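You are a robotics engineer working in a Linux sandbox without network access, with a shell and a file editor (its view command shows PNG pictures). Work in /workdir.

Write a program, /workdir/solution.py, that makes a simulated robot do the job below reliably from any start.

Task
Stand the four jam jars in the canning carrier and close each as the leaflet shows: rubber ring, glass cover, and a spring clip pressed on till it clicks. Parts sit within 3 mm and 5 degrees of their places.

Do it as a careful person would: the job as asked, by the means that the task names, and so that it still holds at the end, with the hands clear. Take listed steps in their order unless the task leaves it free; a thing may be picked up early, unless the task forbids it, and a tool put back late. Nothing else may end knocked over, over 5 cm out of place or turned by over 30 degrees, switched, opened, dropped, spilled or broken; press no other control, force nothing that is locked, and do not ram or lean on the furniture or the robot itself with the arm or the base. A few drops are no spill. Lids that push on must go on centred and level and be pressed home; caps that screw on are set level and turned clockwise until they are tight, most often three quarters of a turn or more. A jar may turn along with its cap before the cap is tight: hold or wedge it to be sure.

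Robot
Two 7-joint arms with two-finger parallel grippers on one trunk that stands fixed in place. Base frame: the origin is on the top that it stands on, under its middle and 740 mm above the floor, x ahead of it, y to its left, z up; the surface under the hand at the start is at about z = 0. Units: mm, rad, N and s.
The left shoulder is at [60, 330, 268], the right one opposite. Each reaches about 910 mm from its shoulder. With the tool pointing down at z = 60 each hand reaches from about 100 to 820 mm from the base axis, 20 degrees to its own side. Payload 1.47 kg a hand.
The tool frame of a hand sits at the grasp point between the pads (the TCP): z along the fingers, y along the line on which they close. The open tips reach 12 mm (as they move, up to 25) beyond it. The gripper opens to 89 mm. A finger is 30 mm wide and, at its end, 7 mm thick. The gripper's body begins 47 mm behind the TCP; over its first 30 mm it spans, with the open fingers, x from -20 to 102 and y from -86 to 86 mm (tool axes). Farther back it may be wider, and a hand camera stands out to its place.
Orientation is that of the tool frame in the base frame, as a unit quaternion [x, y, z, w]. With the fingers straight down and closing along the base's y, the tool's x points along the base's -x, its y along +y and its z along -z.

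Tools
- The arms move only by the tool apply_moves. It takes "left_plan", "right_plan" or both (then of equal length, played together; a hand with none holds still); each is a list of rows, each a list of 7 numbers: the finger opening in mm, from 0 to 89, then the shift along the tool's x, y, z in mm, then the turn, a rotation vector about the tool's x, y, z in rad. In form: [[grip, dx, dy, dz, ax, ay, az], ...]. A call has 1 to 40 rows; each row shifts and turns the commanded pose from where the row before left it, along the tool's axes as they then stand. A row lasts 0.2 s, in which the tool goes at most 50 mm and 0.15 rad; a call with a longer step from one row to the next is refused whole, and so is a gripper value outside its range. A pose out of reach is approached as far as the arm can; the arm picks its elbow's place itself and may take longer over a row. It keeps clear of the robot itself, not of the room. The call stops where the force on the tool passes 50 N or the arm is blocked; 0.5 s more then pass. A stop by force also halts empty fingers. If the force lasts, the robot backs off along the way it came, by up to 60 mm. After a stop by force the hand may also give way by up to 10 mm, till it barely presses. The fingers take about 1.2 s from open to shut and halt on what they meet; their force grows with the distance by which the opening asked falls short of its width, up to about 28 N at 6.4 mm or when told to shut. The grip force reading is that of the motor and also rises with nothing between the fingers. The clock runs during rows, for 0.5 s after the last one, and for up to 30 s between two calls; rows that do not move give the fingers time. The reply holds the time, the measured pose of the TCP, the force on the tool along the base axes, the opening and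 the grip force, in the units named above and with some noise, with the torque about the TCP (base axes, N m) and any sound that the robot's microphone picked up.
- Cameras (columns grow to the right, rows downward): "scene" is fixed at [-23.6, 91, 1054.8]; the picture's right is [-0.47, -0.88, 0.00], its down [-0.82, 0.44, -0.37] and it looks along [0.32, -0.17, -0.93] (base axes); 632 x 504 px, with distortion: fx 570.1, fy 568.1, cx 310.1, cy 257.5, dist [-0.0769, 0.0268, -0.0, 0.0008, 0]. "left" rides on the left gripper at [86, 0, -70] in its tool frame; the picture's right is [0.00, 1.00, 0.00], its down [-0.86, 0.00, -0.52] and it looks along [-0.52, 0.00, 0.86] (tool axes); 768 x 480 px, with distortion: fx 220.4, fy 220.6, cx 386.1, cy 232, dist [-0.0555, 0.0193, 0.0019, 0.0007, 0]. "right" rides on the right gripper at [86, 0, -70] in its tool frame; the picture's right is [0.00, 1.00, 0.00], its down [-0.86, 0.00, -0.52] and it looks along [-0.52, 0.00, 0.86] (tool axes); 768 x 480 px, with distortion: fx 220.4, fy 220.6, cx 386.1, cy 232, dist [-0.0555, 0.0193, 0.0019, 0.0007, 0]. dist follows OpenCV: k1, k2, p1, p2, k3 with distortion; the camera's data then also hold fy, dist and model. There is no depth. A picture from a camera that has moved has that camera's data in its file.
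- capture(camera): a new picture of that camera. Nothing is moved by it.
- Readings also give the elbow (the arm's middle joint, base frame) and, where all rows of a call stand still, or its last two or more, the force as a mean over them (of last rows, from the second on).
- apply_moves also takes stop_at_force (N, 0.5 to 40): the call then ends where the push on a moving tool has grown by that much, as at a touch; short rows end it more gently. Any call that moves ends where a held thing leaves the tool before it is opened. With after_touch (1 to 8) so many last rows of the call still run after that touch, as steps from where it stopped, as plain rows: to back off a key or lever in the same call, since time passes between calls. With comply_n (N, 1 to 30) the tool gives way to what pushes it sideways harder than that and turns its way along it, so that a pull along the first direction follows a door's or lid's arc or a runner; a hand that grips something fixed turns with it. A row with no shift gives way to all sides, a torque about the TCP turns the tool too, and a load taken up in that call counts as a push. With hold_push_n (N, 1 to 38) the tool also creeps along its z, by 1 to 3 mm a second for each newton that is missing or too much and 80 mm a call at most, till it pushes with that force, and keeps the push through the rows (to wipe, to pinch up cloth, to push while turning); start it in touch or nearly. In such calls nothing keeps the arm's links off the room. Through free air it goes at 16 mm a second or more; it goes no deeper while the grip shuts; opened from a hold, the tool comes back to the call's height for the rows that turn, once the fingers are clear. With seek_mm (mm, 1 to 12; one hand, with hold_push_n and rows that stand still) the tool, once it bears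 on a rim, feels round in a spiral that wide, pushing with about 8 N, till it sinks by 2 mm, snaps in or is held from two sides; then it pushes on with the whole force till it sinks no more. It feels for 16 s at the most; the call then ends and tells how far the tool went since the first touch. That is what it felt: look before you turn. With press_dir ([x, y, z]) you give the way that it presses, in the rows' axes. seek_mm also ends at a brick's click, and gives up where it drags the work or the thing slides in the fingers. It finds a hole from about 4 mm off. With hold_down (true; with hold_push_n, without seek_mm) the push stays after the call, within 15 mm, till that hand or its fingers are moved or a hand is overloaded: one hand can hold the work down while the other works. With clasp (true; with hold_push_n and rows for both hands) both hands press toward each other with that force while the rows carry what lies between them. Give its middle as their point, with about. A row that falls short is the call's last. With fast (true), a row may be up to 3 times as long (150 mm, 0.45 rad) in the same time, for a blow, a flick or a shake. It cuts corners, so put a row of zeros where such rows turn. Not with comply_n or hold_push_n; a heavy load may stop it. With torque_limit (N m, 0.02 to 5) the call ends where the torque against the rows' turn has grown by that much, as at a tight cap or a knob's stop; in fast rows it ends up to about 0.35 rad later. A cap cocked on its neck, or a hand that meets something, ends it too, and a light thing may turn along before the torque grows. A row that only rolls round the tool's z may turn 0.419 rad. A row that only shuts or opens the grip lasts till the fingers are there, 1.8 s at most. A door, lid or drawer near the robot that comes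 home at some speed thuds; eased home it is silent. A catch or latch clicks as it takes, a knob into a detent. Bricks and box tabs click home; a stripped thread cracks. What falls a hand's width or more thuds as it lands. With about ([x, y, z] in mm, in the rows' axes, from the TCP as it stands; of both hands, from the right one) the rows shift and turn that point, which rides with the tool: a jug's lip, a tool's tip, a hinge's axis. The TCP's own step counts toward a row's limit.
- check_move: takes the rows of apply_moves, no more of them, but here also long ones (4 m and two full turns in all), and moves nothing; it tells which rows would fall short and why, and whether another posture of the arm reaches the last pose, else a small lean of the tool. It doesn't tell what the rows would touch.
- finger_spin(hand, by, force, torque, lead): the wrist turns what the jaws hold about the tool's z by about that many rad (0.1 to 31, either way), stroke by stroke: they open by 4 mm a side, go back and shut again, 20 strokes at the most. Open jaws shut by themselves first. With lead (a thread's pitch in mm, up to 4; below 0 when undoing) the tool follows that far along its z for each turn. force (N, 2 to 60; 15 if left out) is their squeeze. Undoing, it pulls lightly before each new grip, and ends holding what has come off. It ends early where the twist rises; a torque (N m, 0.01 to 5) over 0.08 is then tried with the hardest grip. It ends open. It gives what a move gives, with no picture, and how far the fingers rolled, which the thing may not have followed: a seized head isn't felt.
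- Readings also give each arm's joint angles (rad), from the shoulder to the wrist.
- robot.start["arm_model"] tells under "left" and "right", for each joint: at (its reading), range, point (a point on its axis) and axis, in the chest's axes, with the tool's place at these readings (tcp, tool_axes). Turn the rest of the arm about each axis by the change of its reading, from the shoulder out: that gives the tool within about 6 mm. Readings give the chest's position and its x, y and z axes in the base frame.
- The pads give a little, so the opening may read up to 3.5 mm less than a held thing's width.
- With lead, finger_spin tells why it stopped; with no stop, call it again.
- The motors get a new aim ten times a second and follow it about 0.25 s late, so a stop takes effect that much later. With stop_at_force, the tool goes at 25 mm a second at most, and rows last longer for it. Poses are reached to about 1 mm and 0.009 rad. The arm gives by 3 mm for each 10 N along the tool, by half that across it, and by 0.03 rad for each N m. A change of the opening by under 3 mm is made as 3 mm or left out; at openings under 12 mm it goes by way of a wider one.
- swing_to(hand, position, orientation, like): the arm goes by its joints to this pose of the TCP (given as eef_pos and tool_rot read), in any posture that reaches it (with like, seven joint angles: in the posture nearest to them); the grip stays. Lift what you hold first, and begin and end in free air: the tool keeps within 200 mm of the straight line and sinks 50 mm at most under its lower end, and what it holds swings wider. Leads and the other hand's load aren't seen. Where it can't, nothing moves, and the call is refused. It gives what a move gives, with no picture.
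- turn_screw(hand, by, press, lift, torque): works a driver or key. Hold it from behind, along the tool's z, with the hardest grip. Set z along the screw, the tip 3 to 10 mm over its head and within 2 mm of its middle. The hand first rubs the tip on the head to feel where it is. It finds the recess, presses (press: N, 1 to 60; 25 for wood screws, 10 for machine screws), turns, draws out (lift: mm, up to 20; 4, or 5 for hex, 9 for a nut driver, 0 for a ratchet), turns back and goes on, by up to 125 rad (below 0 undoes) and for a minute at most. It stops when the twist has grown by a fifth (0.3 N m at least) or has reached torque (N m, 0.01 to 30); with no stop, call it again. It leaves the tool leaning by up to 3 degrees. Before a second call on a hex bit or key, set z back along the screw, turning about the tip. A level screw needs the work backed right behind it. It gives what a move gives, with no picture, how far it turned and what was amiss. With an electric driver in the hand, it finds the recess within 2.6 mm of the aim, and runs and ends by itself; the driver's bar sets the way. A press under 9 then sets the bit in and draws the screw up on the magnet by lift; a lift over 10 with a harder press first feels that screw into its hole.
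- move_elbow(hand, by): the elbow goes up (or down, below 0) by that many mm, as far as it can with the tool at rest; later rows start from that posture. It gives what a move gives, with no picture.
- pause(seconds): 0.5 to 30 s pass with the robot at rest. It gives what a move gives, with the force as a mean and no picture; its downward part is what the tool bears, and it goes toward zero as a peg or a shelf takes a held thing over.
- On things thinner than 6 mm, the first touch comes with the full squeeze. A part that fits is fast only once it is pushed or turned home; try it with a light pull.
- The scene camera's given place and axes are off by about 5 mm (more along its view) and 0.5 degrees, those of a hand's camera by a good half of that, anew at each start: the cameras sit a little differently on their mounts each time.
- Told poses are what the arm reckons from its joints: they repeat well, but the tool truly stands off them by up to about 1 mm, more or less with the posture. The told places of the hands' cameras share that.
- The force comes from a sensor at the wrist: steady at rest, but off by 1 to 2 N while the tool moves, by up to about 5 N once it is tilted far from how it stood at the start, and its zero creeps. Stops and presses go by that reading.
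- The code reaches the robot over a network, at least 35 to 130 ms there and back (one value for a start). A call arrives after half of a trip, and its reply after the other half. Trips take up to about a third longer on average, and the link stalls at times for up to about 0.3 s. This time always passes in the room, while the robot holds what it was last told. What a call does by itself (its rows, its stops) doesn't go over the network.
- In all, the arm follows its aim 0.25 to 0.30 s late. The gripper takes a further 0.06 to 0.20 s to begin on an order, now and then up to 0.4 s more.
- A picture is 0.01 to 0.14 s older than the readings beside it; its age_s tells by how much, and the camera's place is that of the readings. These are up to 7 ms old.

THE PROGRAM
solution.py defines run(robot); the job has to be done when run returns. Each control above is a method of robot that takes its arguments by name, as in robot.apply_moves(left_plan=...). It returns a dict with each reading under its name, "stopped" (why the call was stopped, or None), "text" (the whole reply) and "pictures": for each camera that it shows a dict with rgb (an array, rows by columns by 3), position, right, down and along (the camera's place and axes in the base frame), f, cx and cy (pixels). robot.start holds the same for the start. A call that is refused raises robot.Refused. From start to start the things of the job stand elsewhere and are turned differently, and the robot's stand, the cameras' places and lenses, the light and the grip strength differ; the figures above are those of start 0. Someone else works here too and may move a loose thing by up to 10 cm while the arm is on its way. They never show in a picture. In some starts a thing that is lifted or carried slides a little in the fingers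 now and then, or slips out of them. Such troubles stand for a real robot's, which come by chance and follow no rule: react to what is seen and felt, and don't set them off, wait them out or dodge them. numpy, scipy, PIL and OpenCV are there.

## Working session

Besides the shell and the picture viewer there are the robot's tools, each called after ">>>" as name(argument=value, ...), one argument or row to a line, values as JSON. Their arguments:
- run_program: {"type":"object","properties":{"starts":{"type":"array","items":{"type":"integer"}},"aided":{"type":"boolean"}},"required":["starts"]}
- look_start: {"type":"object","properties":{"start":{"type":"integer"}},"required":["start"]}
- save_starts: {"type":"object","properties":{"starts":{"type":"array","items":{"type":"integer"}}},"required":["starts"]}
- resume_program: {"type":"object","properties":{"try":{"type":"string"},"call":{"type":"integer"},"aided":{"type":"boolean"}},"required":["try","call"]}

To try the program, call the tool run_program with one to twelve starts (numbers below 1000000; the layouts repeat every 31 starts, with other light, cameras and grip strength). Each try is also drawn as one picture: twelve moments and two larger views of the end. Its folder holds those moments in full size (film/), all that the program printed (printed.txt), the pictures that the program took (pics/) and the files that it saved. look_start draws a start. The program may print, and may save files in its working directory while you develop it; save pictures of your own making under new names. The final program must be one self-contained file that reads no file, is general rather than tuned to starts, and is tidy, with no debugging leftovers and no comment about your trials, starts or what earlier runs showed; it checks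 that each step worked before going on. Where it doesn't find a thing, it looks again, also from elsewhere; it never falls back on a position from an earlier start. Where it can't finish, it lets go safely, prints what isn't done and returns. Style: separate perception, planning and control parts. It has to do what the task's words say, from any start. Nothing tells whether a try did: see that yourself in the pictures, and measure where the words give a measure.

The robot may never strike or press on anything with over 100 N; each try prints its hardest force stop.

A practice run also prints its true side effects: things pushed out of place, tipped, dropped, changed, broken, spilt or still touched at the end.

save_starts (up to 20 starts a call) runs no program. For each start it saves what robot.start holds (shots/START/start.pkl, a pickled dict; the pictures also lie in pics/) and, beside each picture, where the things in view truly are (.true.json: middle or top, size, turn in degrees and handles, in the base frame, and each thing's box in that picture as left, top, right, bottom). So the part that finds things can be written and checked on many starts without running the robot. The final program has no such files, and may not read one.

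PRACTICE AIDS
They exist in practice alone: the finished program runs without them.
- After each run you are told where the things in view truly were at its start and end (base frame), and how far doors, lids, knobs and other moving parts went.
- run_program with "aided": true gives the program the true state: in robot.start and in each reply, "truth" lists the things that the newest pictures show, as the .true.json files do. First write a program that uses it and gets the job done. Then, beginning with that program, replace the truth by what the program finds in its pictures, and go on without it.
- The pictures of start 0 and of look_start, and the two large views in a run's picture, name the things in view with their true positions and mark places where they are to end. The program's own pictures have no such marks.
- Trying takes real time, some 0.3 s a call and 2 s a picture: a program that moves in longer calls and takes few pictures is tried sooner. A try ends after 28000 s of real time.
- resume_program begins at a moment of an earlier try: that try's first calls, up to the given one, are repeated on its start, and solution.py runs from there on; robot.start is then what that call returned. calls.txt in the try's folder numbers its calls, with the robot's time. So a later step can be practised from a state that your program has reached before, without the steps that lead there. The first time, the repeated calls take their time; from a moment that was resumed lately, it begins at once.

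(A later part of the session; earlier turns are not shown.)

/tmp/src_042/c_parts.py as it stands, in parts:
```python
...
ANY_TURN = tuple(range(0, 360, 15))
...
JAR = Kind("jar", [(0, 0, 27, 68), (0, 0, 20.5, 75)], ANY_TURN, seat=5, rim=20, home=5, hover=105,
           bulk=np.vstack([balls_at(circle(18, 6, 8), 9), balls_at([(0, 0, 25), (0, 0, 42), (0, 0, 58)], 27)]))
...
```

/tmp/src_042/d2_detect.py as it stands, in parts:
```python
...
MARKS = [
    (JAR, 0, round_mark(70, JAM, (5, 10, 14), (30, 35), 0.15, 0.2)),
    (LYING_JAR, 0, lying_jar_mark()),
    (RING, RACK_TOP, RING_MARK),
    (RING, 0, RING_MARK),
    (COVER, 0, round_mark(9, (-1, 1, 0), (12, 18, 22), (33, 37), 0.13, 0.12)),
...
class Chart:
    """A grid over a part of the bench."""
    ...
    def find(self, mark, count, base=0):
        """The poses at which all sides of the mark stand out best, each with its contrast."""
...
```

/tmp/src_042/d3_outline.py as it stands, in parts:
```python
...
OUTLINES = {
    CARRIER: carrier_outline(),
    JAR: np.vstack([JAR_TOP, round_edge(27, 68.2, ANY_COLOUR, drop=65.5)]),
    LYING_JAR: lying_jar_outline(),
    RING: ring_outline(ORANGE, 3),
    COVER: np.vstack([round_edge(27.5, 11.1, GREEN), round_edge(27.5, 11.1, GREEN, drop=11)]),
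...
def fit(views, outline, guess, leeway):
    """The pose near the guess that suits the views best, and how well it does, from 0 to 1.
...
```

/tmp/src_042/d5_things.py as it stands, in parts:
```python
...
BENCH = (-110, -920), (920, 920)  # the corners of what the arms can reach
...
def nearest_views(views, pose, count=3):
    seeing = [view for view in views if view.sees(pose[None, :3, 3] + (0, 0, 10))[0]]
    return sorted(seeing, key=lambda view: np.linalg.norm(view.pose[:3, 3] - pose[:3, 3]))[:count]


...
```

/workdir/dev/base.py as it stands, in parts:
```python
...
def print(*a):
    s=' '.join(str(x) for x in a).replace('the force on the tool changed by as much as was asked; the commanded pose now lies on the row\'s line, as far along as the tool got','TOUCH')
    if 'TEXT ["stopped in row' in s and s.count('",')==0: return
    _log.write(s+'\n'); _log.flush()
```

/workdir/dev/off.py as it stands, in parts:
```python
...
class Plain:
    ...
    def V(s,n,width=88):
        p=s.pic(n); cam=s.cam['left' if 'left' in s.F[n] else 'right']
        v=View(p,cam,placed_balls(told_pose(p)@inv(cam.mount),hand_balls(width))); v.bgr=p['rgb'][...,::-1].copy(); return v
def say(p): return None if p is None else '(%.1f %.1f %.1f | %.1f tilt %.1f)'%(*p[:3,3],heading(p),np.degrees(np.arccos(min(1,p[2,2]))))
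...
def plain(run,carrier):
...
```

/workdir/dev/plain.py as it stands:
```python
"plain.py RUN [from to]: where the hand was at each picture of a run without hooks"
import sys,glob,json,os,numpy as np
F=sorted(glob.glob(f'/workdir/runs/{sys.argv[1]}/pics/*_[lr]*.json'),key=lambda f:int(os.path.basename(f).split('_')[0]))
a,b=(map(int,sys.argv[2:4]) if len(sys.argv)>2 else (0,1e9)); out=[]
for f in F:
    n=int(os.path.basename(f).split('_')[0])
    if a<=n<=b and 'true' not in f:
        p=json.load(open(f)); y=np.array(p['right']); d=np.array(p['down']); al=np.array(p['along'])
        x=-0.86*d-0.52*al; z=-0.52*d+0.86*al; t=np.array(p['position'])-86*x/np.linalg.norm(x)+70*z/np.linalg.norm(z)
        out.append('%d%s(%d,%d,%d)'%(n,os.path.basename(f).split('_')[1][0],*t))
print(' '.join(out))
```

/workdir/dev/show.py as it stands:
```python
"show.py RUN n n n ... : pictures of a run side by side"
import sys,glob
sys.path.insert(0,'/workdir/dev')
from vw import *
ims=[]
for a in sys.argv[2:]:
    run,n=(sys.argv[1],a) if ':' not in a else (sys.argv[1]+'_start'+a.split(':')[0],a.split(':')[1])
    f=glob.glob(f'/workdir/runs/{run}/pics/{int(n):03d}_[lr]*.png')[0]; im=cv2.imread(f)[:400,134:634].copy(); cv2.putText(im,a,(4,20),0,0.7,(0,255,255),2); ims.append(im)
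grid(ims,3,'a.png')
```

View /workdir/view/a.png

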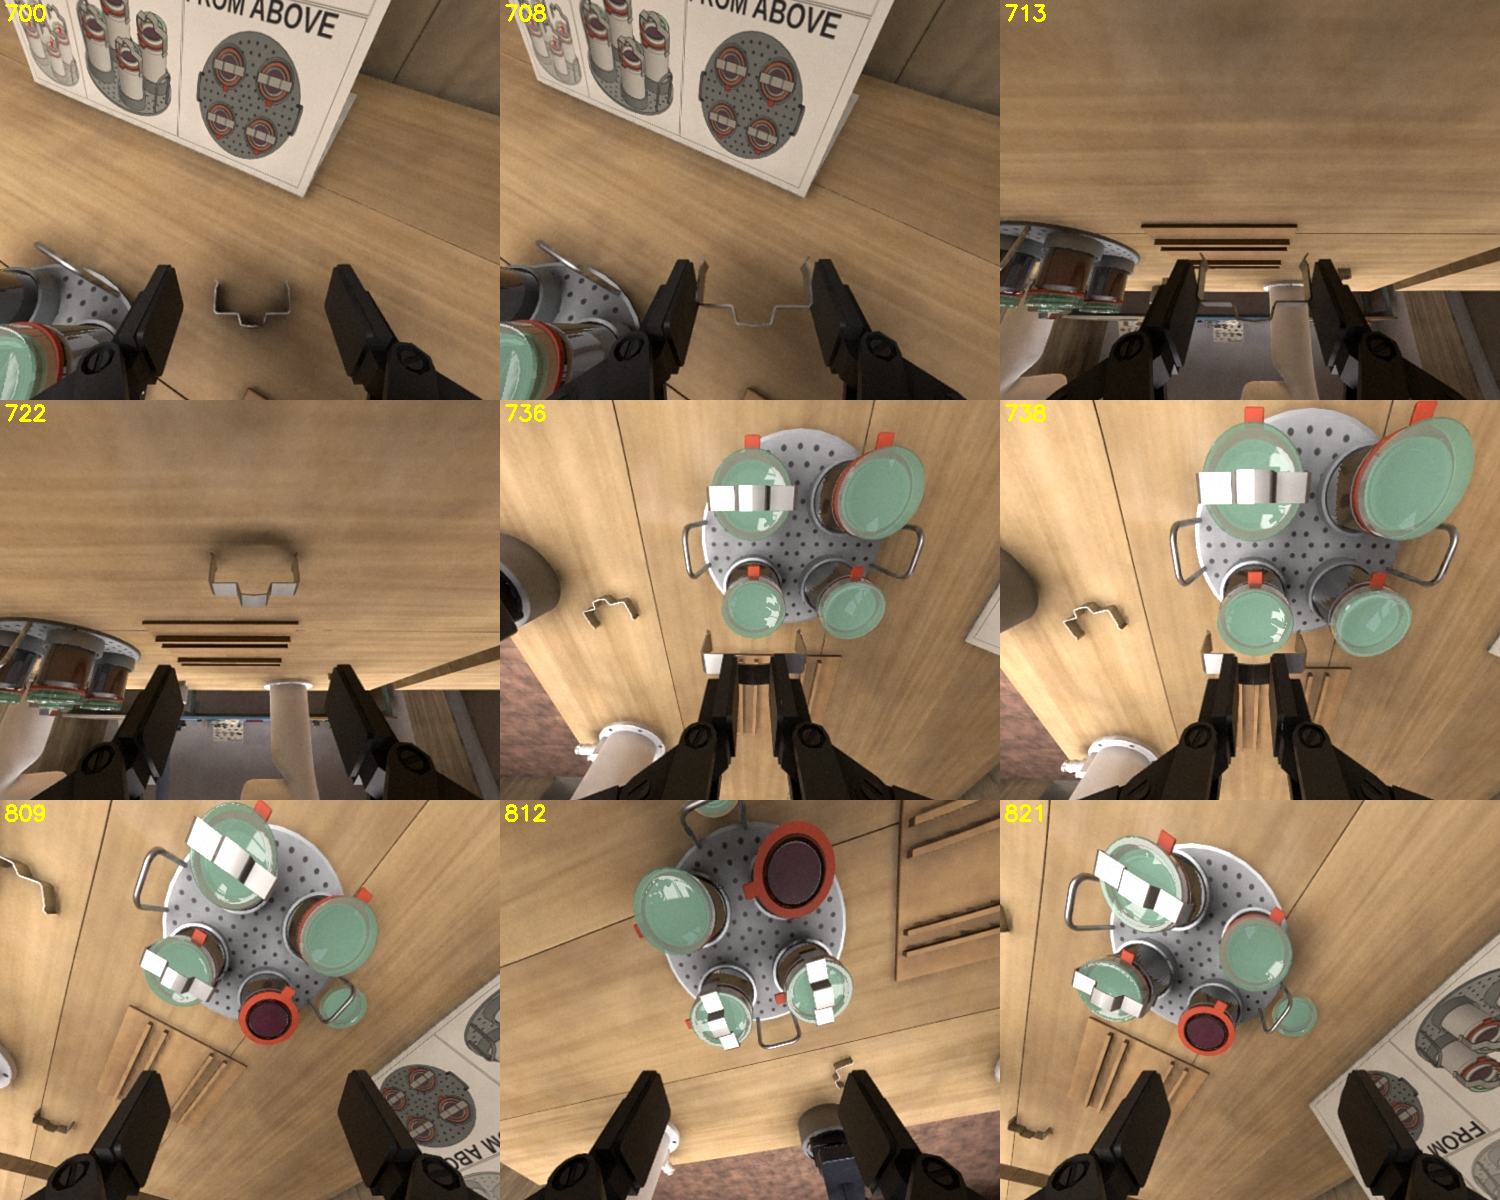

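```bash
cd /workdir; ls runs/042_start245 runs/042_start245/film; sed -n 686,716p runs/042_start245/calls.txt | tr '\n' ';'; echo; python3 dev/plain.py 042_start245 980 1300 | head -70; cat > /tmp/t243.py <<'E'
exec(open('/workdir/dev/off.py').read())
r=plain('042_start243',(253,141,148))
print([(n,r.F[n].split('_')[-1][0],tuple(r.T[n][:3,3].round().astype(int))) for n in r.N])
E
python3 /tmp/t243.py | sed 's/np.int64//g; s/[() ]//g' | cut -c1-5000
```

```text
runs/042_start245:
calls.txt
film
film.png
pics
printed.txt
solution.py

runs/042_start245/film:
00_0s.png
01_48s.png
02_162s.png
03_253s.png
04_390s.png
05_597s.png
06_975s.png
07_1200s.png
08_1481s.png
09_1826s.png
10_2368s.png
11_2786s.png
686 919.4 s swing_to;687 921.1 s apply_moves;688 921.2 s capture;689 923.7 s apply_moves;690 923.8 s capture;691 925.1 s apply_moves;692 926.0 s apply_moves;693 926.8 s apply_moves;694 927.6 s apply_moves;695 928.4 s apply_moves;696 929.2 s apply_moves;697 930.0 s apply_moves;698 930.9 s apply_moves;699 931.8 s apply_moves;700 932.6 s apply_moves;701 933.4 s apply_moves;702 934.2 s apply_moves;703 935.0 s apply_moves;704 935.8 s apply_moves;705 936.6 s apply_moves;706 937.5 s apply_moves;707 938.3 s apply_moves;708 939.1 s apply_moves;709 939.9 s apply_moves;710 940.7 s apply_moves;711 941.5 s apply_moves;712 942.6 s apply_moves;713 944.2 s apply_moves;714 945.2 s apply_moves;715 947.0 s apply_moves;716 950.0 s swing_to;
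984l(289,23,191) 987l(350,80,190) 990l(387,128,190) 993l(338,112,191) 996l(335,61,191) 999l(394,39,191) 1002l(343,31,190) 1006l(332,-18,191) 1009l(314,34,190) 1012l(263,35,191) 1015l(245,-12,191) 1020l(286,-2,117) 1028l(379,90,330) 1031l(380,290,331) 1034l(380,290,330) 1037l(340,300,330) 1040l(410,190,331) 1043l(359,60,331) 1050r(379,-90,329) 1053r(378,-289,329) 1056r(379,-290,329) 1059r(339,-300,330) 1062r(409,-190,329) 1065r(359,-60,329) 1071l(289,23,191) 1074l(350,80,190) 1077l(387,127,190) 1080l(337,112,191) 1083l(335,61,191) 1086l(394,39,191) 1089l(343,31,191) 1092l(333,-18,191) 1095l(314,34,190) 1098l(262,34,191) 1101l(244,-13,191) 1107l(287,-3,117) 1115l(379,90,330) 1118l(379,290,331) 1121l(380,289,330) 1124l(340,299,331) 1127l(410,190,331) 1130l(360,60,331) 1136r(378,-90,329) 1139r(378,-290,329) 1142r(379,-290,329) 1145r(339,-300,329) 1148r(409,-190,329) 1151r(359,-60,329) 1157l(288,23,191) 1161l(350,80,190) 1164l(387,128,190) 1167l(337,112,191) 1170l(335,61,191) 1173l(394,39,191) 1176l(343,31,191) 1179l(333,-18,191) 1182l(314,34,190) 1185l(263,35,190) 1188l(245,-12,191) 1193l(288,-2,117) 1201l(379,90,331) 1204l(379,290,331) 1207l(379,290,330) 1210l(340,300,331) 1214l(410,190,331) 1217l(360,60,331) 1223r(379,-90,329) 1226r(378,-290,329) 1229r(378,-290,329) 1232r(339,-300,329) 1235r(409,-190,329) 1238r(359,-60,329) 1244l(288,23,191) 1247l(350,80,190) 1250l(386,127,191) 1253l(337,112,191) 1256l(335,61,191) 1259l(394,39,191) 1262l(343,31,190) 1265l(332,-18,191) 1268l(314,34,191) 1271l(262,35,191) 1274l(244,-13,191) 1280l(288,-3,117) 1288l(380,90,330) 1291l(380,290,331) 1294l(379,290,330) 1297l(339,300,331) 1300l(410,190,331)
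[9,'l',380,91,331,13,'l',380,291,331,16,'l',380,291,331,20,'l',341,300,332,23,'l',410,190,331,27,'l',361,61,331,35,'r',379,-90,330,38,'r',379,-290,330,42,'r',379,-290,329,45,'r',339,-300,330,49,'r',410,-190,329,52,'r',360,-60,330,56,'r',296,133,160,60,'r',235,101,160,63,'r',214,166,159,72,'l',272,63,161,76,'l',265,131,161,79,'l',333,126,161,84,'l',235,595,196,88,'l',184,588,196,91,'l',160,632,196,97,'l',92,-46,135,101,'l',127,-9,135,104,'l',175,-30,136,109,'l',221,121,221,112,'l',331,30,221,116,'l',521,61,221,119,'l',600,201,221,123,'l',520,331,221,126,'l',430,560,221,129,'l',261,621,221,133,'l',261,621,221,142,'r',219,-120,220,145,'r',329,-30,220,148,'r',519,-61,219,152,'r',599,-200,220,155,'r',520,-329,219,158,'r',429,-560,219,162,'r',260,-620,219,165,'r',260,-620,219,173,'l',481,105,170,175,'l',482,104,105,177,'l',482,104,65,181,'l',482,105,170,184,'l',312,156,175,186,'l',313,155,103,209,'l',313,156,174,215,'l',318,605,170,217,'l',318,604,105,219,'l',318,605,66,222,'l',318,605,170,227,'l',194,131,176,229,'l',195,129,103,252,'l',194,129,174,257,'l',363,445,170,259,'l',362,445,105,262,'l',364,446,65,265,'l',363,446,171,269,'l',266,83,175,271,'l',267,86,103,295,'l',266,86,173,300,'l',380,90,331,303,'l',380,290,332,306,'l',381,290,331,309,'l',341,301,331,312,'l',411,190,331,315,'l',361,61,331,322,'r',379,-90,330,325,'r',379,-290,329,328,'r',380,-290,330,331,'r',339,-300,330,334,'r',409,-191,329,337,'r',360,-60,330,341,'r',140,140,194,344,'r',95,114,194,347,'r',62,132,194,352,'r',219,-120,220,355,'r',330,-30,220,358,'r',519,-61,220,361,'r',599,-200,220,364,'r',519,-330,220,367,'r',429,-560,220,371,'r',260,-620,220,374,'r',260,-620,219,382,'l',220,120,221,385,'l',331,30,221,388,'l',520,61,221,392,'l',600,201,221,395,'l',520,330,221,398,'l',430,560,221,401,'l',260,621,221,404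,'l',260,621,221,410,'l',380,90,331,413,'l',380,290,331,416,'l',381,290,331,419,'l',341,301,331,422,'l',411,190,332,425,'l',360,60,331,431,'r',378,-90,329,435,'r',379,-290,330,438,'r',379,-290,330,441,'r',339,-300,329,444,'r',409,-190,330,447,'r',360,-60,330,454,'l',91,-47,135,457,'l',136,-60,135,460,'l',173,-32,135,464,'l',221,120,221,467,'l',330,31,221,470,'l',520,61,221,474,'l',600,201,221,477,'l',520,330,222,480,'l',431,560,221,483,'l',261,620,221,486,'l',260,621,221,494,'r',220,-120,220,497,'r',329,-30,219,500,'r',519,-61,220,504,'r',599,-201,220,507,'r',519,-330,220,510,'r',430,-560,220,513,'r',259,-620,220,516,'r',259,-620,219,522,'r',379,-91,329,525,'r',379,-290,330,528,'r',379,-290,330,531,'r',340,-300,329,534,'r',410,-190,330,537,'r',360,-61,329,543,'l',380,90,331,546,'l',380,290,331,549,'l',381,290,331,552,'l',341,300,331,556,'l',411,191,331,559,'l',361,61,332,563,'l',185,622,175,566,'l',137,605,175,569,'l',104,645,176,576,'l',220,120,221,579,'l',330,30,221,582,'l',520,60,221,585,'l',600,200,221,588,'l',520,331,221,591,'l',430,560,221,594,'l',260,620,221,597,'l',261,621,221,606,'r',220,-120,220,609,'r',329,-30,220,612,'r',519,-60,219,615,'r',599,-200,219,618,'r',519,-330,219,621,'r',429,-560,219,624,'r',259,-620,219,627,'r',260,-620,219,633,'r',379,-90,329,636,'r',379,-290,329,639,'r',379,-290,330,642,'r',339,-300,330,645,'r',409,-190,330,648,'r',360,-60,330,654,'l',380,91,331,657,'l',380,291,331,660,'l',381,290,331,663,'l',341,301,331,666,'l',411,191,331,669,'l',360,60,331,674,'l',189,621,175,677,'l',140,604,175,680,'l',108,644,175,685,'l',91,-47,135,688,'l',137,-59,135,691,'l',173,-31,136,696,'l',221,121,221,699,'l',330,30,221,702,'l',520,60,222,705,'l',600,201,221,708,'l',520,330,221,711,'l',431,560,221,714,'l',261,621,221,717,'l',261,620,221,725,'r',220,-120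,220,728,'r',329,-30,219,731,'r',519,-60,220,735,'r',599,-200,220,738,'r',519,-330,220,741,'r',429,-560,220,744,'r',259,-620,220,747,'r',260,-620,219,752,'r',379,-90,329,755,'r',379,-290,329,758,'r',379,-290,329,761,'r',339,-300,329,764,'r',410,-190,329,767,'r',359,-60,329,774,'l',380,90,331,777,'l',380,290,331,780,'l',380,290,331,783,'l',341,300,331,786,'l',411,190,331,789,'l',361,61,332,793,'l',187,622,175,796,'l',139,605,175,799,'l',106,645,175,805,'l',92,-47,135,808,'l',137,-59,135,811,'l',174,-31,135,815,'l',220,121,221,818,'l',331,30,222,821,'l',520,61,221,824,'l',600,201,221,827,'l',520,330,221,830,'l',430,560,221,833,'l',261,620,221,836,'l',261,620,221,844,'r',219,-120,220,847,'r',329,-30,220,851,'r',519,-60,220,854,'r',599,-200,220,857,'r',519,-330,220,860,'r',429,-560,219,863,'r',260,-620,219,866,'r',260,-620,219]
```

```bash
cd /workdir; cat src/e_planning.py
```

```text
# ======================================================================================
# Planning
# ======================================================================================

TRANSIT_MARGIN = 15


class World:
    """What is known to stand on the bench, and how far a ball is from it."""

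    def __init__(self):
        self.room = None
        self.carrier = None
        self.rack = []
        self.loose = []
        self.stacks = [[] for _ in POCKETS]
        self.on_bench = []  # spots that are known to lie on the bench
        self.tab_turn = 90

    def missing(self, kind):
        """How many places in the carrier still lack a part of this kind."""
        return sum(len(stack) <= STEPS.index(kind) for stack in self.stacks)

    def step(self):
        """The kind of part whose turn it is, or None when all are in their places."""
        return next(filter(self.missing, STEPS), None)

    def unseen(self, kind):
        """How many parts of this kind are neither in the carrier nor known to lie on the bench."""
        return self.missing(kind) - sum(part.kind.name == kind.name for part in self.loose)

    def remoteness(self, spots):
        """How far spots lie outside the part of the bench on which things have been seen."""
        sides = ConvexHull(self.on_bench).equations
        return np.maximum(0, (spots @ sides[:, :2].T + sides[:, 2]).max(-1))

    def after(self, step):
        """The world as it will be when the steps up to this one are done, without the loose parts."""
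        later = copy.copy(self)
        later.loose, later.stacks = [], [[] for _ in POCKETS]
        for kind, stack in itertools.product(STEPS[:STEPS.index(step) + 1], later.stacks):
            stack.append(later.seat(stack, kind))
        return later

    def seat(self, stack, kind):
        """The place of a part: clips run from handle to handle, and all tabs point to one side of that."""
        pocket = self.carrier.pose @ shift(*POCKETS[[own is stack for own in self.stacks].index(True)])
        spot = (stack[-1].pose if stack else pocket)[:2, 3]
        if kind is not RING:  # a ring has to follow its jar; other parts do not let the play of those under them add up
            spot = (spot + pocket[:2, 3]) / 2
        return Thing(kind, shift(*spot, kind.seat) @ spin(heading(pocket) + self.tab_turn), stack=stack)

    def open_places(self, kind):
        return [self.seat(stack, kind) for stack in self.stacks if len(stack) == STEPS.index(kind)]

    def work_for(self, kind):
        """The parts of this kind that are to be moved next, and the places that they may go to."""
        parts = [part for part in self.loose if part.kind.name == kind.name]
        for part in parts:
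            if part.stack is not None:
                return [part], [self.seat(part.stack, kind)]
        seats = self.open_places(kind)
        # A ring whose tab points at the next jar goes on before that jar's own ring is in the fingers' way.
        inward = [seat for seat in seats if apart(seat.pose @ shift(-42), self.carrier.pose) < 60]
        return parts, inward if kind is RING and inward else seats

    def load(self):
        """Balls that wrap what stands in the carrier."""
        return np.vstack([NO_BALLS] + [placed_balls(part.pose, part.kind.bulk) for part in sum(self.stacks, [])])

    def move_carrier(self, pose):
        for part in sum(self.stacks, []):
            part.pose = pose @ inv(self.carrier.pose) @ part.pose
        self.carrier.pose = pose

    def things(self):
        return [self.carrier] * (self.carrier is not None) + self.rack + self.loose + sum(self.stacks, [])

    def posts(self, without=()):
        posts = [np.zeros((0, 4))]
        for thing in self.things():
            if thing not in without:
                own = np.array(thing.kind.posts, float)
                placed = carry(thing.pose, own[:, [0, 1, 3]])
                posts.append(np.c_[placed[:, :2], own[:, 2], placed[:, 2]])
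        return np.vstack(posts)

    def gaps(self, balls, without=()):
        """For each set of balls, its least distance from the things and the room."""
        gaps = np.full(balls.shape[:2], np.inf) if self.room is None else self.room.gaps(balls) - 5
        low = balls[..., 2] - balls[..., 3] < 150
        posts, near = self.posts(without), balls[low]
        if len(posts) and len(near):
            beside = np.hypot(near[:, :1] - posts[:, 0], near[:, 1:2] - posts[:, 1]) - posts[:, 2]
            above = near[:, 2:3] - posts[:, 3]
            distance = np.where((beside > 0) & (above > 0), np.hypot(beside, above), np.maximum(beside, above))
            gaps[low] = np.minimum(gaps[low], distance.min(1) - near[:, 3])
        return gaps.min(1)


def load_balls(kind, hold):
    """The balls of a held part, if any, in the tool's frame."""
    return NO_BALLS if kind is None else placed_balls(inv(hold), kind.bulk)


@dataclass
class Visit:
    """The hand stops over a thing or a place and goes straight down to it."""
    target: Thing
    pose: np.ndarray  # the part's pose, turned as the hand needs it
    hover: np.ndarray
    posture: np.ndarray
    cost: float


@dataclass
class Move:
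    hand: str
    grip: Grip
    pick: Visit
    place: Visit
    cost: float


def cheapest(options):
    return min((option for option in options if option is not None), key=lambda option: option.cost, default=None)


def shortest_path(nodes, is_free):
    """The numbers of the nodes on the shortest way from the first to the second, or None."""
    queue, done = [(0.0, 0.0, [0])], set()
    while queue:
        _, length, path = heapq.heappop(queue)
        if path[-1] in done or (len(path) > 1 and not is_free(*path[-2:])):
            continue
        if path[-1] == 1:
            return path
        done.add(path[-1])
        lengths = length + 0.3 + np.linalg.norm(nodes - nodes[path[-1]], axis=1)
        for node in set(range(len(nodes))) - done:
            estimate = lengths[node] + np.linalg.norm(nodes[node] - nodes[1])
            heapq.heappush(queue, (estimate, lengths[node], path + [node]))
    return None


class Planner:
    """Chooses hands, grips and ways. One arm works at a time while the other is parked."""

    def __init__(self, start, world):
        self.world = world
        self.chains = {hand: Chain(start, hand) for hand in HANDS}
        self.keep_out = np.vstack([chain.keep_out() for chain in self.chains.values()])
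        self.shunned = []
        self.pinched = []  # the widths of the makeshift grips that have been tried
        self.working = None
        self.parking, self.resting = {}, {}
        for hand, chain in self.chains.items():
            # Turned inward, a parked arm takes its shoulder's motor out of the other hand's way.
            inward = -55 * np.sign(chain.shoulder[1])
            pose = shift(*chain.shoulder[:2], 590) @ spin(inward) @ shift(220) @ spin(-inward) @ DOWNWARD
            self.parking[hand] = pose, chain.solve(pose[None])[0][0]
            self.rest(hand, np.array(start[f"{hand}_joint angles"]))
            world.on_bench.append(chain.shoulder[:2])
        world.room = Fence(np.vstack(list(self.resting.values())))

    def rest(self, hand, posture):
        """Notes how an arm stands while the other one works."""
        chain = self.chains[hand]
        tool, points, axes = chain.forward(posture[None])
        self.resting[hand] = np.vstack([chain.link_balls(points, axes)[0], chain.column_balls(),
                                        placed_balls(tool[0], hand_balls(80))])

    def robot_balls(self, hand, posture, tool, opening):
        """The balls of the whole robot while this hand works."""
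        chain = self.chains[hand]
        return np.vstack([chain.link_balls(*chain.forward(posture[None])[1:])[0], chain.column_balls(),
                          placed_balls(tool, hand_balls(opening)), self.resting[other(hand)], POLE])

    def leeway(self, hand, postures, opening):
        """For each posture, how much nearer to the columns the arm, which reckons with a slim hand, would go."""
        chain = self.chains[hand]
        tool, points, axes = chain.forward(postures)
        return np.minimum(ball_gaps(placed_balls(tool, hand_balls(opening) * [1, 1, 1, 0.6]), self.keep_out),
                          ball_gaps(chain.link_balls(points, axes)[:, 7:], chain.column_balls()) - 17)

    def gaps(self, hand, postures, opening, load=NO_BALLS, without=(), on_bench=False):
        """For each posture, the least distance of arm, hand and load from anything else."""
        chain, balls = self.chains[hand], np.vstack([hand_balls(opening), load])
        tool, points, axes = chain.forward(postures)
        own, links = placed_balls(tool, balls), chain.link_balls(points, axes)
        body = np.concatenate([own, links], 1)
        over_bench = own[..., 2] - own[..., 3] + np.where(on_bench & (balls[:, 3] < 10), TRANSIT_MARGIN, 0)
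        return np.min([self.world.gaps(body, without), over_bench.min(1), self.leeway(hand, postures, opening),
                       ball_gaps(body, np.vstack([POLE, self.resting[other(hand)]])) - 5,
                       ball_gaps(own, chain.column_balls()), ball_gaps(own, links[:, :4])], 0)

    def shun(self, hand, pose):
        """Rules out a pose that has not worked out, and those near it."""
        self.shunned.append((hand, pose))

    def effort(self, hand, poses, postures, gaps, opening):
        effort = (np.abs(postures) @ [0, 0, 1.5, 0, 0.5, 0, 0.3] + 4 * np.maximum(0, 1 - postures[:, 3])
                  + 3 * np.maximum(0, np.abs(postures[:, 6]) - 2.6)
                  + np.maximum(0, 25 - gaps) / 8 + np.maximum(0, 4 - gaps)
                  + np.maximum(0, 28 - self.leeway(hand, postures, opening)) / 3)
        for pose in (pose for shunning, pose in self.shunned if shunning == hand):
            unlike = np.abs(poses - pose)
            effort[(unlike[:, :3, :3].max((1, 2)) < 0.2) & (unlike[:, :3, 3].max(1) < 25)] = np.inf
        return effort

    def viewpoint(self, hand, poses, opening):
        """One of the poses that the hand can go to, the earlier the better, and its posture; or None."""
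        postures, good = self.chains[hand].solve(poses)
        gaps = self.gaps(hand, postures, opening)
        effort = np.where(good & (gaps > TRANSIT_MARGIN), self.effort(hand, poses, postures, gaps, opening), np.inf)
        best = (effort + np.arange(len(poses))).argmin()
        return (poses[best], postures[best]) if np.isfinite(effort[best]) else None

    def vantages(self, hand, spot, height, turn):
        """Poses for a look at a spot from near by; the turn counts from the way that the arm points."""
        shoulder = self.chains[hand].shoulder[:2]
        distance, bearing = np.linalg.norm(spot - shoulder), np.degrees(np.arctan2(*(spot - shoulder)[::-1]))
        return np.array([shift(*shoulder, height) @ spin(bearing) @ shift(out) @ spin(turn + more)
                         @ shift(-45) @ DOWNWARD for more in (0, -0.3 * turn) for out in
                         np.clip(distance, 330, 640) - np.sign(distance - 400) * np.array([0, 50, 100, 150])])

    def hand_for(self, spot):
        """The hand that can best have a look at a spot."""
        return min(HANDS, key=lambda hand: abs(np.linalg.norm(spot - self.chains[hand].shoulder[:2]) - 430)
                   + 100 * (hand != self.working))

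    def is_free(self, part):
        """Whether a loose part could really stand where one seems to be."""
        ball = np.array([[[*part.middle, part.pose[2, 3] + 8, 1]]])
        body = np.vstack([POLE] + [chain.column_balls() for chain in self.chains.values()])
        reach = min(np.linalg.norm(part.middle - chain.shoulder[:2]) for chain in self.chains.values())
        return reach < 860 and self.world.gaps(ball)[0] > 3 and ball_gaps(ball, body)[0] > 20

    def visits(self, hand, targets, grip, hold):
        """For each target, the best way for this hand to get there with this grip, or None."""
        visits = [None] * len(targets)
        for index, target in enumerate(targets):
            kind, chain = target.kind, self.chains[hand]
            poses = np.array([target.pose @ spin(turn) for turn in kind.turns])
            contacts = poses @ hold
            hovers = shift(z=kind.hover) @ contacts
            wrists = contacts[:, :3, 3] - WRIST_BEHIND * contacts[:, :3, 2]
            near = ((np.linalg.norm(wrists - chain.shoulder, axis=1) < 730)
                    & (carry(contacts, grip.corners)[..., 2].min(1) > -0.5))
            if not near.any():
                continue
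            low, good = chain.solve(contacts)
            good &= near
            if not good.any():
                continue
            poses, hovers, low = poses[good], hovers[good], low[good]
            high, good = chain.solve(hovers, low)
            without = [target] + [part for part in self.world.things() if part.stack is not None
                                  and apart(part.pose, target.pose) < 20]
            stages = [(low, grip.width), (low, grip.opening), ((low + high) / 2, grip.opening)]
            if kind is RING and target.stack is not None and target not in self.world.loose:
                leaning, reached = chain.solve(poses @ dipped(0, 0) @ hold, low)
                good &= reached
                stages.append((leaning, grip.width))
            low_gaps = np.min([self.gaps(hand, *stage, without=without, on_bench=True) for stage in stages], 0)
            high_gaps = self.gaps(hand, high, grip.opening, load_balls(kind, hold), without)
            good &= (low_gaps > -grip.overlap) & (high_gaps > 3) & (np.abs(high - low).max(1) < 1.2)
            effort = self.effort(hand, hovers, high, np.minimum(low_gaps, high_gaps), grip.opening)
            effort[~good] = np.inf
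            best = effort.argmin()
            if np.isfinite(effort[best]):
                visits[index] = Visit(target, poses[best], hovers[best], high[best], effort[best] + target.cost)
        return visits

    def moves(self, things, places, righting=False):
        """For each thing, the best move that takes it to one of the places, or None."""
        best = [None] * len(things)
        if not things or not places:
            return best
        for grip in (RIGHTING_GRIPS if righting else GRIPS)[things[0].kind]:
            for hand in HANDS if grip.final or places[0].stack is None else ():
                wanted = [index for index, move in enumerate(best) if move is None or move.cost > grip.cost + 2]
                picks = self.visits(hand, [things[index] for index in wanted], grip, grip.hold)
                if not any(picks):
                    continue
                place = cheapest(self.visits(hand, places, grip, grip.let_go @ grip.hold))
                for index, pick in zip(wanted, picks):
                    if pick and place:
                        cost = grip.cost + pick.cost + place.cost + (hand != self.working)
                        best[index] = cheapest([best[index], Move(hand, grip, pick, place, cost)])
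        return best

    def free_spots(self, count=12):
        """Bare places on the bench, spread over the part that the arms reach best."""
        spots = np.array([(x, y) for x in range(160, 680, 15) for y in range(-660, 661, 15)], float)
        balls = np.c_[spots, np.zeros((len(spots), 2))][:, None]
        room = np.minimum(self.world.gaps(balls), 100 - 3 * self.world.remoteness(spots))
        reach = [np.abs(np.hypot(*(spots - chain.shoulder[:2]).T) - 450) for chain in self.chains.values()]
        merit = np.where(room > 55, room - 0.25 * np.min(reach, 0) - 0.05 * np.max(reach, 0), -np.inf)
        chosen = []
        while len(chosen) < count and np.isfinite(merit.max()):
            chosen.append(spots[merit.argmax()])
            merit[np.hypot(*(spots - chosen[-1]).T) < 90] = -np.inf
        return chosen

    def bench_places(self, kind):
        turns = (0,) if kind.turns == ANY_TURN else range(0, 360 // len(kind.turns), 30)
        return [Thing(kind, shift(*spot) @ spin(turn)) for spot in self.free_spots() for turn in turns]

    def stopovers(self, kind, places, righting=False):
        """Places on the bench from which a part could be taken on to one of the given places."""
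        stops = self.bench_places(kind)
        onward = self.moves(stops, places, righting)
        return [replace(stop, cost=move.cost) for stop, move in zip(stops, onward) if move]

    def way_back(self, move):
        """Where to put down the part of a move that cannot be finished: where it was, if that was on the bench."""
        part = move.pick.target
        places = [] if part.stack is None else self.bench_places(part.kind)
        return cheapest(self.visits(move.hand, places, move.grip, move.grip.hold)) or replace(move.pick, pose=part.pose)

    def next_move(self, things, places):
        """The next move that brings one of the things to one of the places, or nearer to it."""
        def those(kind):
            return [thing for thing in things if thing.kind is kind]

        kind, righting = places[0].kind, False
        move = cheapest(self.moves(those(kind), places))
        while things and not move:
            places = self.stopovers(kind, places, righting)
            move = (cheapest(self.moves(those(kind), places))
                    or cheapest(self.moves(those(RIGHTED_FROM.get(kind)), places, righting=True)))
            things = [thing for thing in things if thing.kind is not kind]
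            kind, righting = RIGHTED_FROM.get(kind), True
        return move

    def early_move(self):
        """A move that takes a part out into the open before the filled carrier stands in the hands' way; or None."""
        for step, part in itertools.product(STEPS[1:], self.world.loose):
            if part.kind.name == step.name:
                later = copy.copy(self)
                later.world = self.world.after(step)
                if not any(later.visits(hand, [part], grip, grip.hold)[0]
                           for grip in GRIPS[part.kind] for hand in HANDS):
                    move = cheapest(self.moves([part], self.bench_places(part.kind)))
                    if move:
                        return move
        return None

    def pinches(self, part):
        """The grips on a part that lies any way round in which the fingers touch nothing else, the best first."""
        ways, costs = map(np.array, zip(*[
            (pitch(turn) @ roll(lean) @ spin(twist) @ shift(across, 0, depth),
             abs(across) / 6 + (10 - depth) / 2 + (abs(lean) + abs(twist)) / 6)
            for turn, across, depth in itertools.product(range(0, 360, 15), (0, -10, 10), (2, 6, 10))
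            for lean, twist in itertools.product((0, -9, 9), repeat=2)]))
        found = []
        for width, frame in ((width, frame) for width, frames in PINCHES[part.kind].items() for frame in frames):
            opening, holds = max(width + 10, 16), frame @ ways @ shift(z=-tip_reach(width))
            x, y, z = np.moveaxis(carry(inv(holds), WIRES[part.kind]), -1, 0)
            back = tip_reach(width) + 2 - z
            in_the_way = ((np.abs(x) < FINGER_HALF_WIDTH + 2) & (back > 0)
                          & (np.abs(y) > width / 2 + 4) & (np.abs(y) < opening / 2 + 9 + 0.4 * back))
            options = np.flatnonzero(((part.pose @ holds)[:, 2, 2] < -0.5) & ~in_the_way.any(1))
            room = np.full(len(options), np.inf)
            for retreat in (0, 36, 12, 24):
                balls = placed_balls(part.pose @ holds[options] @ shift(z=-retreat), hand_balls(opening))
                room = np.min([room, self.world.gaps(balls, [part]) + 2, (balls[..., 2] - balls[..., 3]).min(1)], 0)
                options, room = options[room > 0], room[room > 0]
            lean = 1 + (part.pose @ holds[options])[:, 2, 2]
            totals = (costs[options] + np.maximum(0, 8 - room) + 6 * lean
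                      + 2 * (width < 6) + 2 * self.pinched.count(width))
            found += [Grip(holds[option] @ spin(side), width, opening, cost, overlap=3)
                      for side in (0, 180) for option, cost in zip(options, totals)]
        return sorted(found, key=lambda grip: grip.cost)

    def rescue(self, part):
        """A move that takes a part that lies any way round to the open bench, to be let go at a slant; or None."""
        lifted = replace(part, kind=replace(part.kind, turns=(0,), hover=max(50, 140 - part.pose[2, 3])))
        places, flat = self.bench_places(part.kind), 0 if part.kind is CLIP else 2  # the axis that is to end upright
        slants = [shift(z=55) @ DOWNWARD @ tip(angle) for tip in (roll, pitch) for angle in (-35, 0, 35)]
        for grip in self.pinches(part)[:150]:
            slants.sort(key=lambda tool: -abs((tool @ inv(grip.hold))[2, flat]))
            for hand in sorted(HANDS, key=lambda hand: hand != self.working):
                pick = self.visits(hand, [lifted], grip, grip.hold)[0]
                for slant in slants if pick else ():
                    place = cheapest(self.visits(hand, places, grip, slant))
                    if place:
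                        return Move(hand, grip, pick, place, grip.cost)
        return None

    def choose_tab_turn(self):
        """Either side of the carrier will do for the tabs; takes the one that the hands reach best."""
        def effort(turn):
            self.world.tab_turn = turn
            seats = [self.world.seat(stack, RING) for stack in self.world.stacks]
            moves = [cheapest(self.moves(rings, [seat])) for seat in seats]
            visits = [cheapest(self.visits(hand, [seat], grip, grip.hold)[0]
                               for hand in HANDS for grip in GRIPS[RING] if grip.final)
                      for seat in seats]
            return sum(move.cost if move else 25 + visit.cost if visit else 200 for move, visit in zip(moves, visits))

        rings = [thing for thing in self.world.loose if thing.kind is RING]
        self.world.tab_turn = min((90, 270), key=effort)

    def vias(self, hand, start, goal, upright):
        """Two lots of postures that a way may lead through: over its ends, and scattered along it."""
        chain = self.chains[hand]
        ends = chain.forward(np.array([start, goal]))[0]
        outward = ends[:, :2, 3] - chain.shoulder[:2]
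        inward = outward * (380 / np.linalg.norm(outward, axis=1, keepdims=True) - 1)
        over = [(shift(*(share * way), rise) @ pose, posture) for pose, posture, way in zip(ends, (start, goal), inward)
                for share in (0, 0.5, 1) for rise in (0, 35, 80, 150, 250) if share or rise]
        yield chain.solve(*map(np.array, zip(*over)))
        seeds, dice = np.linspace(start, goal, 60), np.random.default_rng(0)
        poses = chain.forward(seeds)[0]
        poses[:, :2, 3] += dice.normal(0, 70, (len(seeds), 2))
        poses[:, 2, 3] = ends[:, 2, 3].min() + dice.uniform(0, 220, len(seeds))
        if upright is not None:
            levelling = Rotation.from_rotvec(np.cross(poses[:, :3, :3] @ upright, (0, 0, 1)))
            poses[:, :3, :3] = levelling.as_matrix() @ poses[:, :3, :3]
        yield chain.solve(poses, seeds)

    def route(self, hand, start, goal, opening, kind=None, hold=None):
        """Postures from the start to the goal between which the arm can swing freely, or None. A jar stays upright."""
        chain, nodes = self.chains[hand], np.array([start, goal])
        gaps = functools.partial(self.gaps, hand, opening=opening, load=load_balls(kind, hold))
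        upright = hold[2, :3] if kind is JAR else None
        ends, end_gaps = chain.forward(nodes)[0], gaps(nodes)

        @functools.cache
        def is_free(first, second):
            a, b = nodes[first], nodes[second]
            postures = np.linspace(a, b, int(np.max(np.abs(b - a) / [.04, .04, .05, .05, .06, .06, .15])) + 3)
            tool = chain.forward(postures)[0]
            from_ends = np.linalg.norm(tool[:, None, :3, 3] - ends[:, :3, 3], axis=2)
            needed = np.minimum(TRANSIT_MARGIN, (end_gaps - 1 + 0.1 * from_ends).min(1))
            return ((upright is None or (tool[:, 2, :3] @ upright > 0.93).all())
                    and all((gaps(postures[part]) >= needed[part]).all() for part in (slice(2, None, 6), slice(None))))

        for postures, good in self.vias(hand, start, goal, upright):
            nodes = np.vstack([nodes, postures[good & (gaps(postures) > TRANSIT_MARGIN)]])
            path = shortest_path(nodes * [1, 1, 1, 1, 0.5, 0.5, 0.3], is_free)
            if path:
                return nodes[path]
        return None

    def can_carry(self, move):
        """Whether there is a way from the one end of a move to the other; if not, both are shunned."""
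        pick, place, grip = move.pick, move.place, move.grip
        if self.route(move.hand, pick.posture, place.posture, grip.width, pick.target.kind, grip.hold) is not None:
            return True
        self.shun(move.hand, pick.hover)
        self.shun(move.hand, place.hover)
        return False
```

```bash
cd /workdir; cat src/d2_detect.py; cat > /tmp/t243.py <<'E'
exec(open('/workdir/dev/off.py').read())
r=plain('042_start243',(253,141,148))
ns=[300,303,306,309,312,315,322,325,328,331,334,337]
more=[382,385,388,392,395,398,401,404]
for sel in (ns,ns+more):
    views=[r.V(n) for n in sel]
    ch=Chart(views,*BENCH)
    for kind,base,mark in MARKS:
        if kind.name=='jar':
            for pose,c in ch.find(mark,8,base):
                v=nearest_views(views,pose)
                p,s=fit(v,OUTLINES[kind],pose,(12,12,0,0,0,20*(kind.turns!=ANY_TURN)))
                print(kind is JAR,say(pose),round(c/mark.least,2),round(s,2),mark.sure)
    print()
E
python3 /tmp/t243.py; python3 dev/show.py 042_start243 306 309 312 401 404 84 88 91 563
```

```text
# ---- finding things: many views are laid over each other on a plane at the thing's height

JAM = (0.15, -1, 0.7)


@dataclass
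class Mark:
    """How a kind of thing stands out: its colour at spots on it exceeds that at spots around it."""
    height: float
    colour: tuple  # weights of red, green and blue
    sides: list  # for each side of the thing, the spots on it and those around it
    turns: tuple
    least: float
    sure: float = np.inf  # how well the thing's outline must fit from afar to leave no doubt


def round_mark(height, colour, on, around, least, sure=np.inf):
    def quarter(radii, number):
        return np.vstack([circle(radius, 0, 48)[12 * number:12 * number + 12, :2] for radius in radii])
    return Mark(height, colour, [(quarter(on, side), quarter(around, side)) for side in range(4)], (0,), least, sure)


def lying_jar_mark():
    on = np.array([(x, y) for x in range(-28, 29, 4) for y in (-12, 0, 12)], float)
    beside_it, past_it = along([(-28, 40), (28, 40)])[0], along([(52, -15), (52, 15)])[0]
    sides = [(on, way * around) for around in (beside_it, past_it) for way in (1, -1)]
    return Mark(35, JAM, sides, tuple(range(0, 180, 10)), 0.17)


def lying_clip_mark():
    sides = []
    for corners in ([(-3, 29), (-26, 29)], [(-26, 29), (-26, 11), (-35, 8), (-36, 0)]):
        points, directions = along(corners)
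        aside = 11 * directions[:, ::-1] * [1, -1]
        sides += [(points * [1, side], np.vstack([points - aside, points + aside]) * [1, side]) for side in (1, -1)]
    return Mark(7, (-1, 0, 0.3), sides, tuple(range(0, 360, 10)), 0.05, 0.07)


def standing_clip_mark(height):
    sides = []
    for low, high in ((-27, -14), (14, 27)):
        points, _ = along([(0, low), (0, high)])
        sides.append((np.vstack([points + (x, 0) for x in (-3, 0, 3)]),
                      np.vstack([points + (x, 0) for x in (-17, 17)])))
    return Mark(height, (-1, 0, 1), sides, tuple(range(0, 180, 10)), 0.15)


# Kind, the height at which it stands, and its mark.
CARRIER_MARK = round_mark(5, (-1, 0, 1), (70, 80, 90), (108, 115), 0.15)
RING_MARK = round_mark(2, (1, -1, 0), (23, 25), (12, 36), 0.15, 0.16)
MARKS = [
    (JAR, 0, round_mark(70, JAM, (5, 10, 14), (30, 35), 0.15, 0.2)),
    (LYING_JAR, 0, lying_jar_mark()),
    (RING, RACK_TOP, RING_MARK),
    (RING, 0, RING_MARK),
    (COVER, 0, round_mark(9, (-1, 1, 0), (12, 18, 22), (33, 37), 0.13, 0.12)),
    (LYING_CLIP, 0, lying_clip_mark()),
    (CLIP, 0, standing_clip_mark(28)),
    (UPTURNED_CLIP, 0, standing_clip_mark(10)),
]


class Chart:
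    """A grid over a part of the bench."""
    STEP = 2.5

    def __init__(self, views, low, high):
        self.views, self.low = views, np.array(low, float)
        self.grid = np.stack(np.meshgrid(*(np.arange(a, b, self.STEP) for a, b in zip(low, high)), indexing="ij"), -1)

    def layer(self, height):
        """The colours on a plane, as they differ from the bench's; nearer views count for more."""
        points = np.dstack([self.grid, np.full(self.grid.shape[:2], height)]).astype(np.float32)
        total, weights = np.zeros(points.shape, np.float32), np.zeros(points.shape[:2], np.float32)
        for view in self.views:
            seen = view.sees(points)
            weight = (400 / np.linalg.norm(points[seen] - view.pose[:3, 3], axis=1)) ** 4
            total[seen] += weight[:, None] * (lookup(view.log, view.project(points[seen])) - view.camera.bench_colour)
            weights[seen] += weight
        nearest_seen = ndimage.distance_transform_edt(weights == 0, return_distances=False, return_indices=True)
        return (total / np.maximum(weights, 1e-9)[..., None])[tuple(nearest_seen)]

    def kernel(self, on, around, turn):
        half = int(np.linalg.norm(around, axis=1).max() / self.STEP) + 2
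        kernel = np.zeros((2 * half + 1, 2 * half + 1), np.float32)
        for spots, sign in ((on, 1), (around, -1)):
            cells = np.round(spots @ spin(turn)[:2, :2].T / self.STEP).astype(int) + half
            np.add.at(kernel, tuple(cells.T), sign / len(spots))
        return kernel

    def find(self, mark, count, base=0):
        """The poses at which all sides of the mark stand out best, each with its contrast."""
        image = blur(self.layer(base + mark.height) @ np.float32(mark.colour), 0.6)
        scores = np.array([np.min([cv2.filter2D(image, -1, self.kernel(on, around, turn))
                                   for on, around in mark.sides], 0) for turn in mark.turns])
        best, found = np.pad(scores.max(0)[12:-12, 12:-12], 12), []
        while len(found) < count and best.max() > mark.least:
            cell = np.unravel_index(best.argmax(), best.shape)
            turn = mark.turns[scores[:, cell[0], cell[1]].argmax()]
            found.append((shift(*self.grid[cell], base) @ spin(turn), best[cell]))
            best[np.linalg.norm(self.grid - self.grid[cell], axis=2) < 45] = 0
        return found


def learn_bench_colour(views):
    """Notes the colour that the bench has in each camera that took the views."""
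    points = np.array([(x, y, 0) for x in range(150, 500, 10) for y in range(-350, 351, 10)], float)
    for camera in {view.camera for view in views}:
        camera.bench_colour = np.median(np.vstack([lookup(view.log, view.project(points[view.sees(points)]))
                                                   for view in views if view.camera is camera]), 0)
True (132.5 450.0 0.0 | 0.0 tilt 0.0) 1.16 0.26 0.2
False (105.0 482.5 0.0 | 100.0 tilt 0.0) 1.35 0.14 inf

True (135.0 460.0 0.0 | 0.0 tilt 0.0) 1.33 0.26 0.2
True (312.5 160.0 0.0 | 0.0 tilt 0.0) 1.17 0.31 0.2
```

View /workdir/view/a.png

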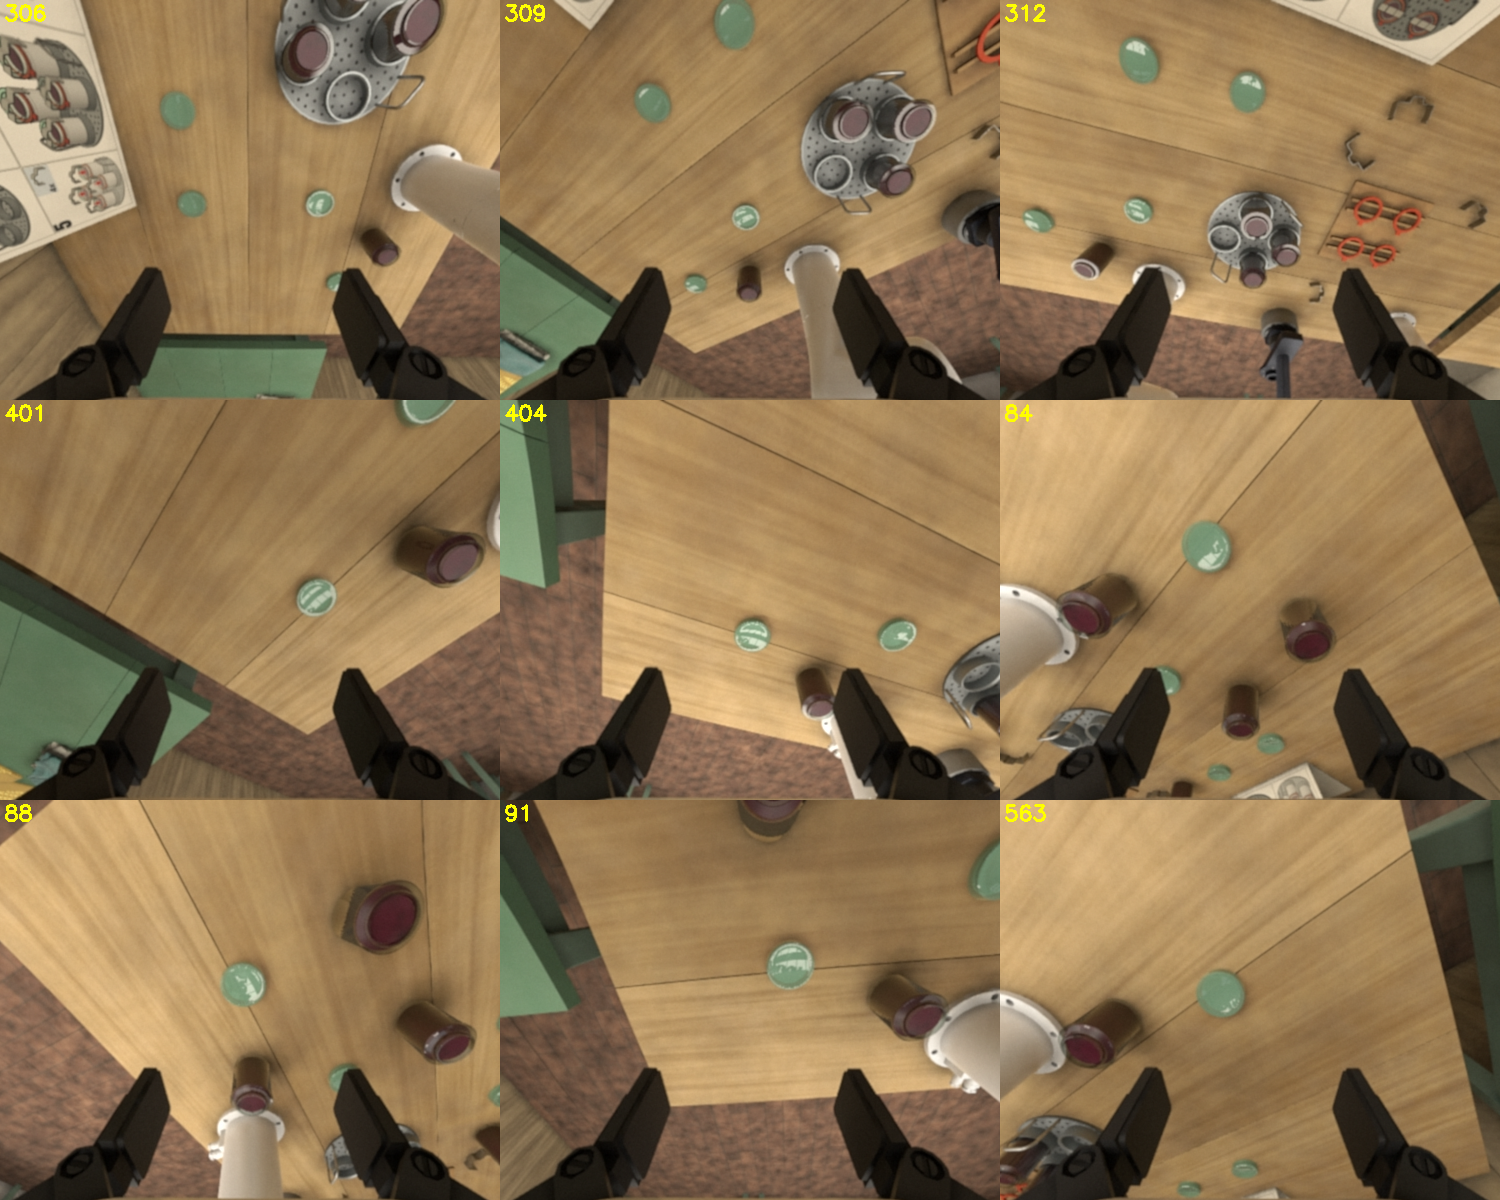

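>>> save_starts(
  starts=[243],
)

```text
shots/243: start.pkl, pics/000_scene.true.json, pics/000_right.true.json, pics/000_left.true.json
```

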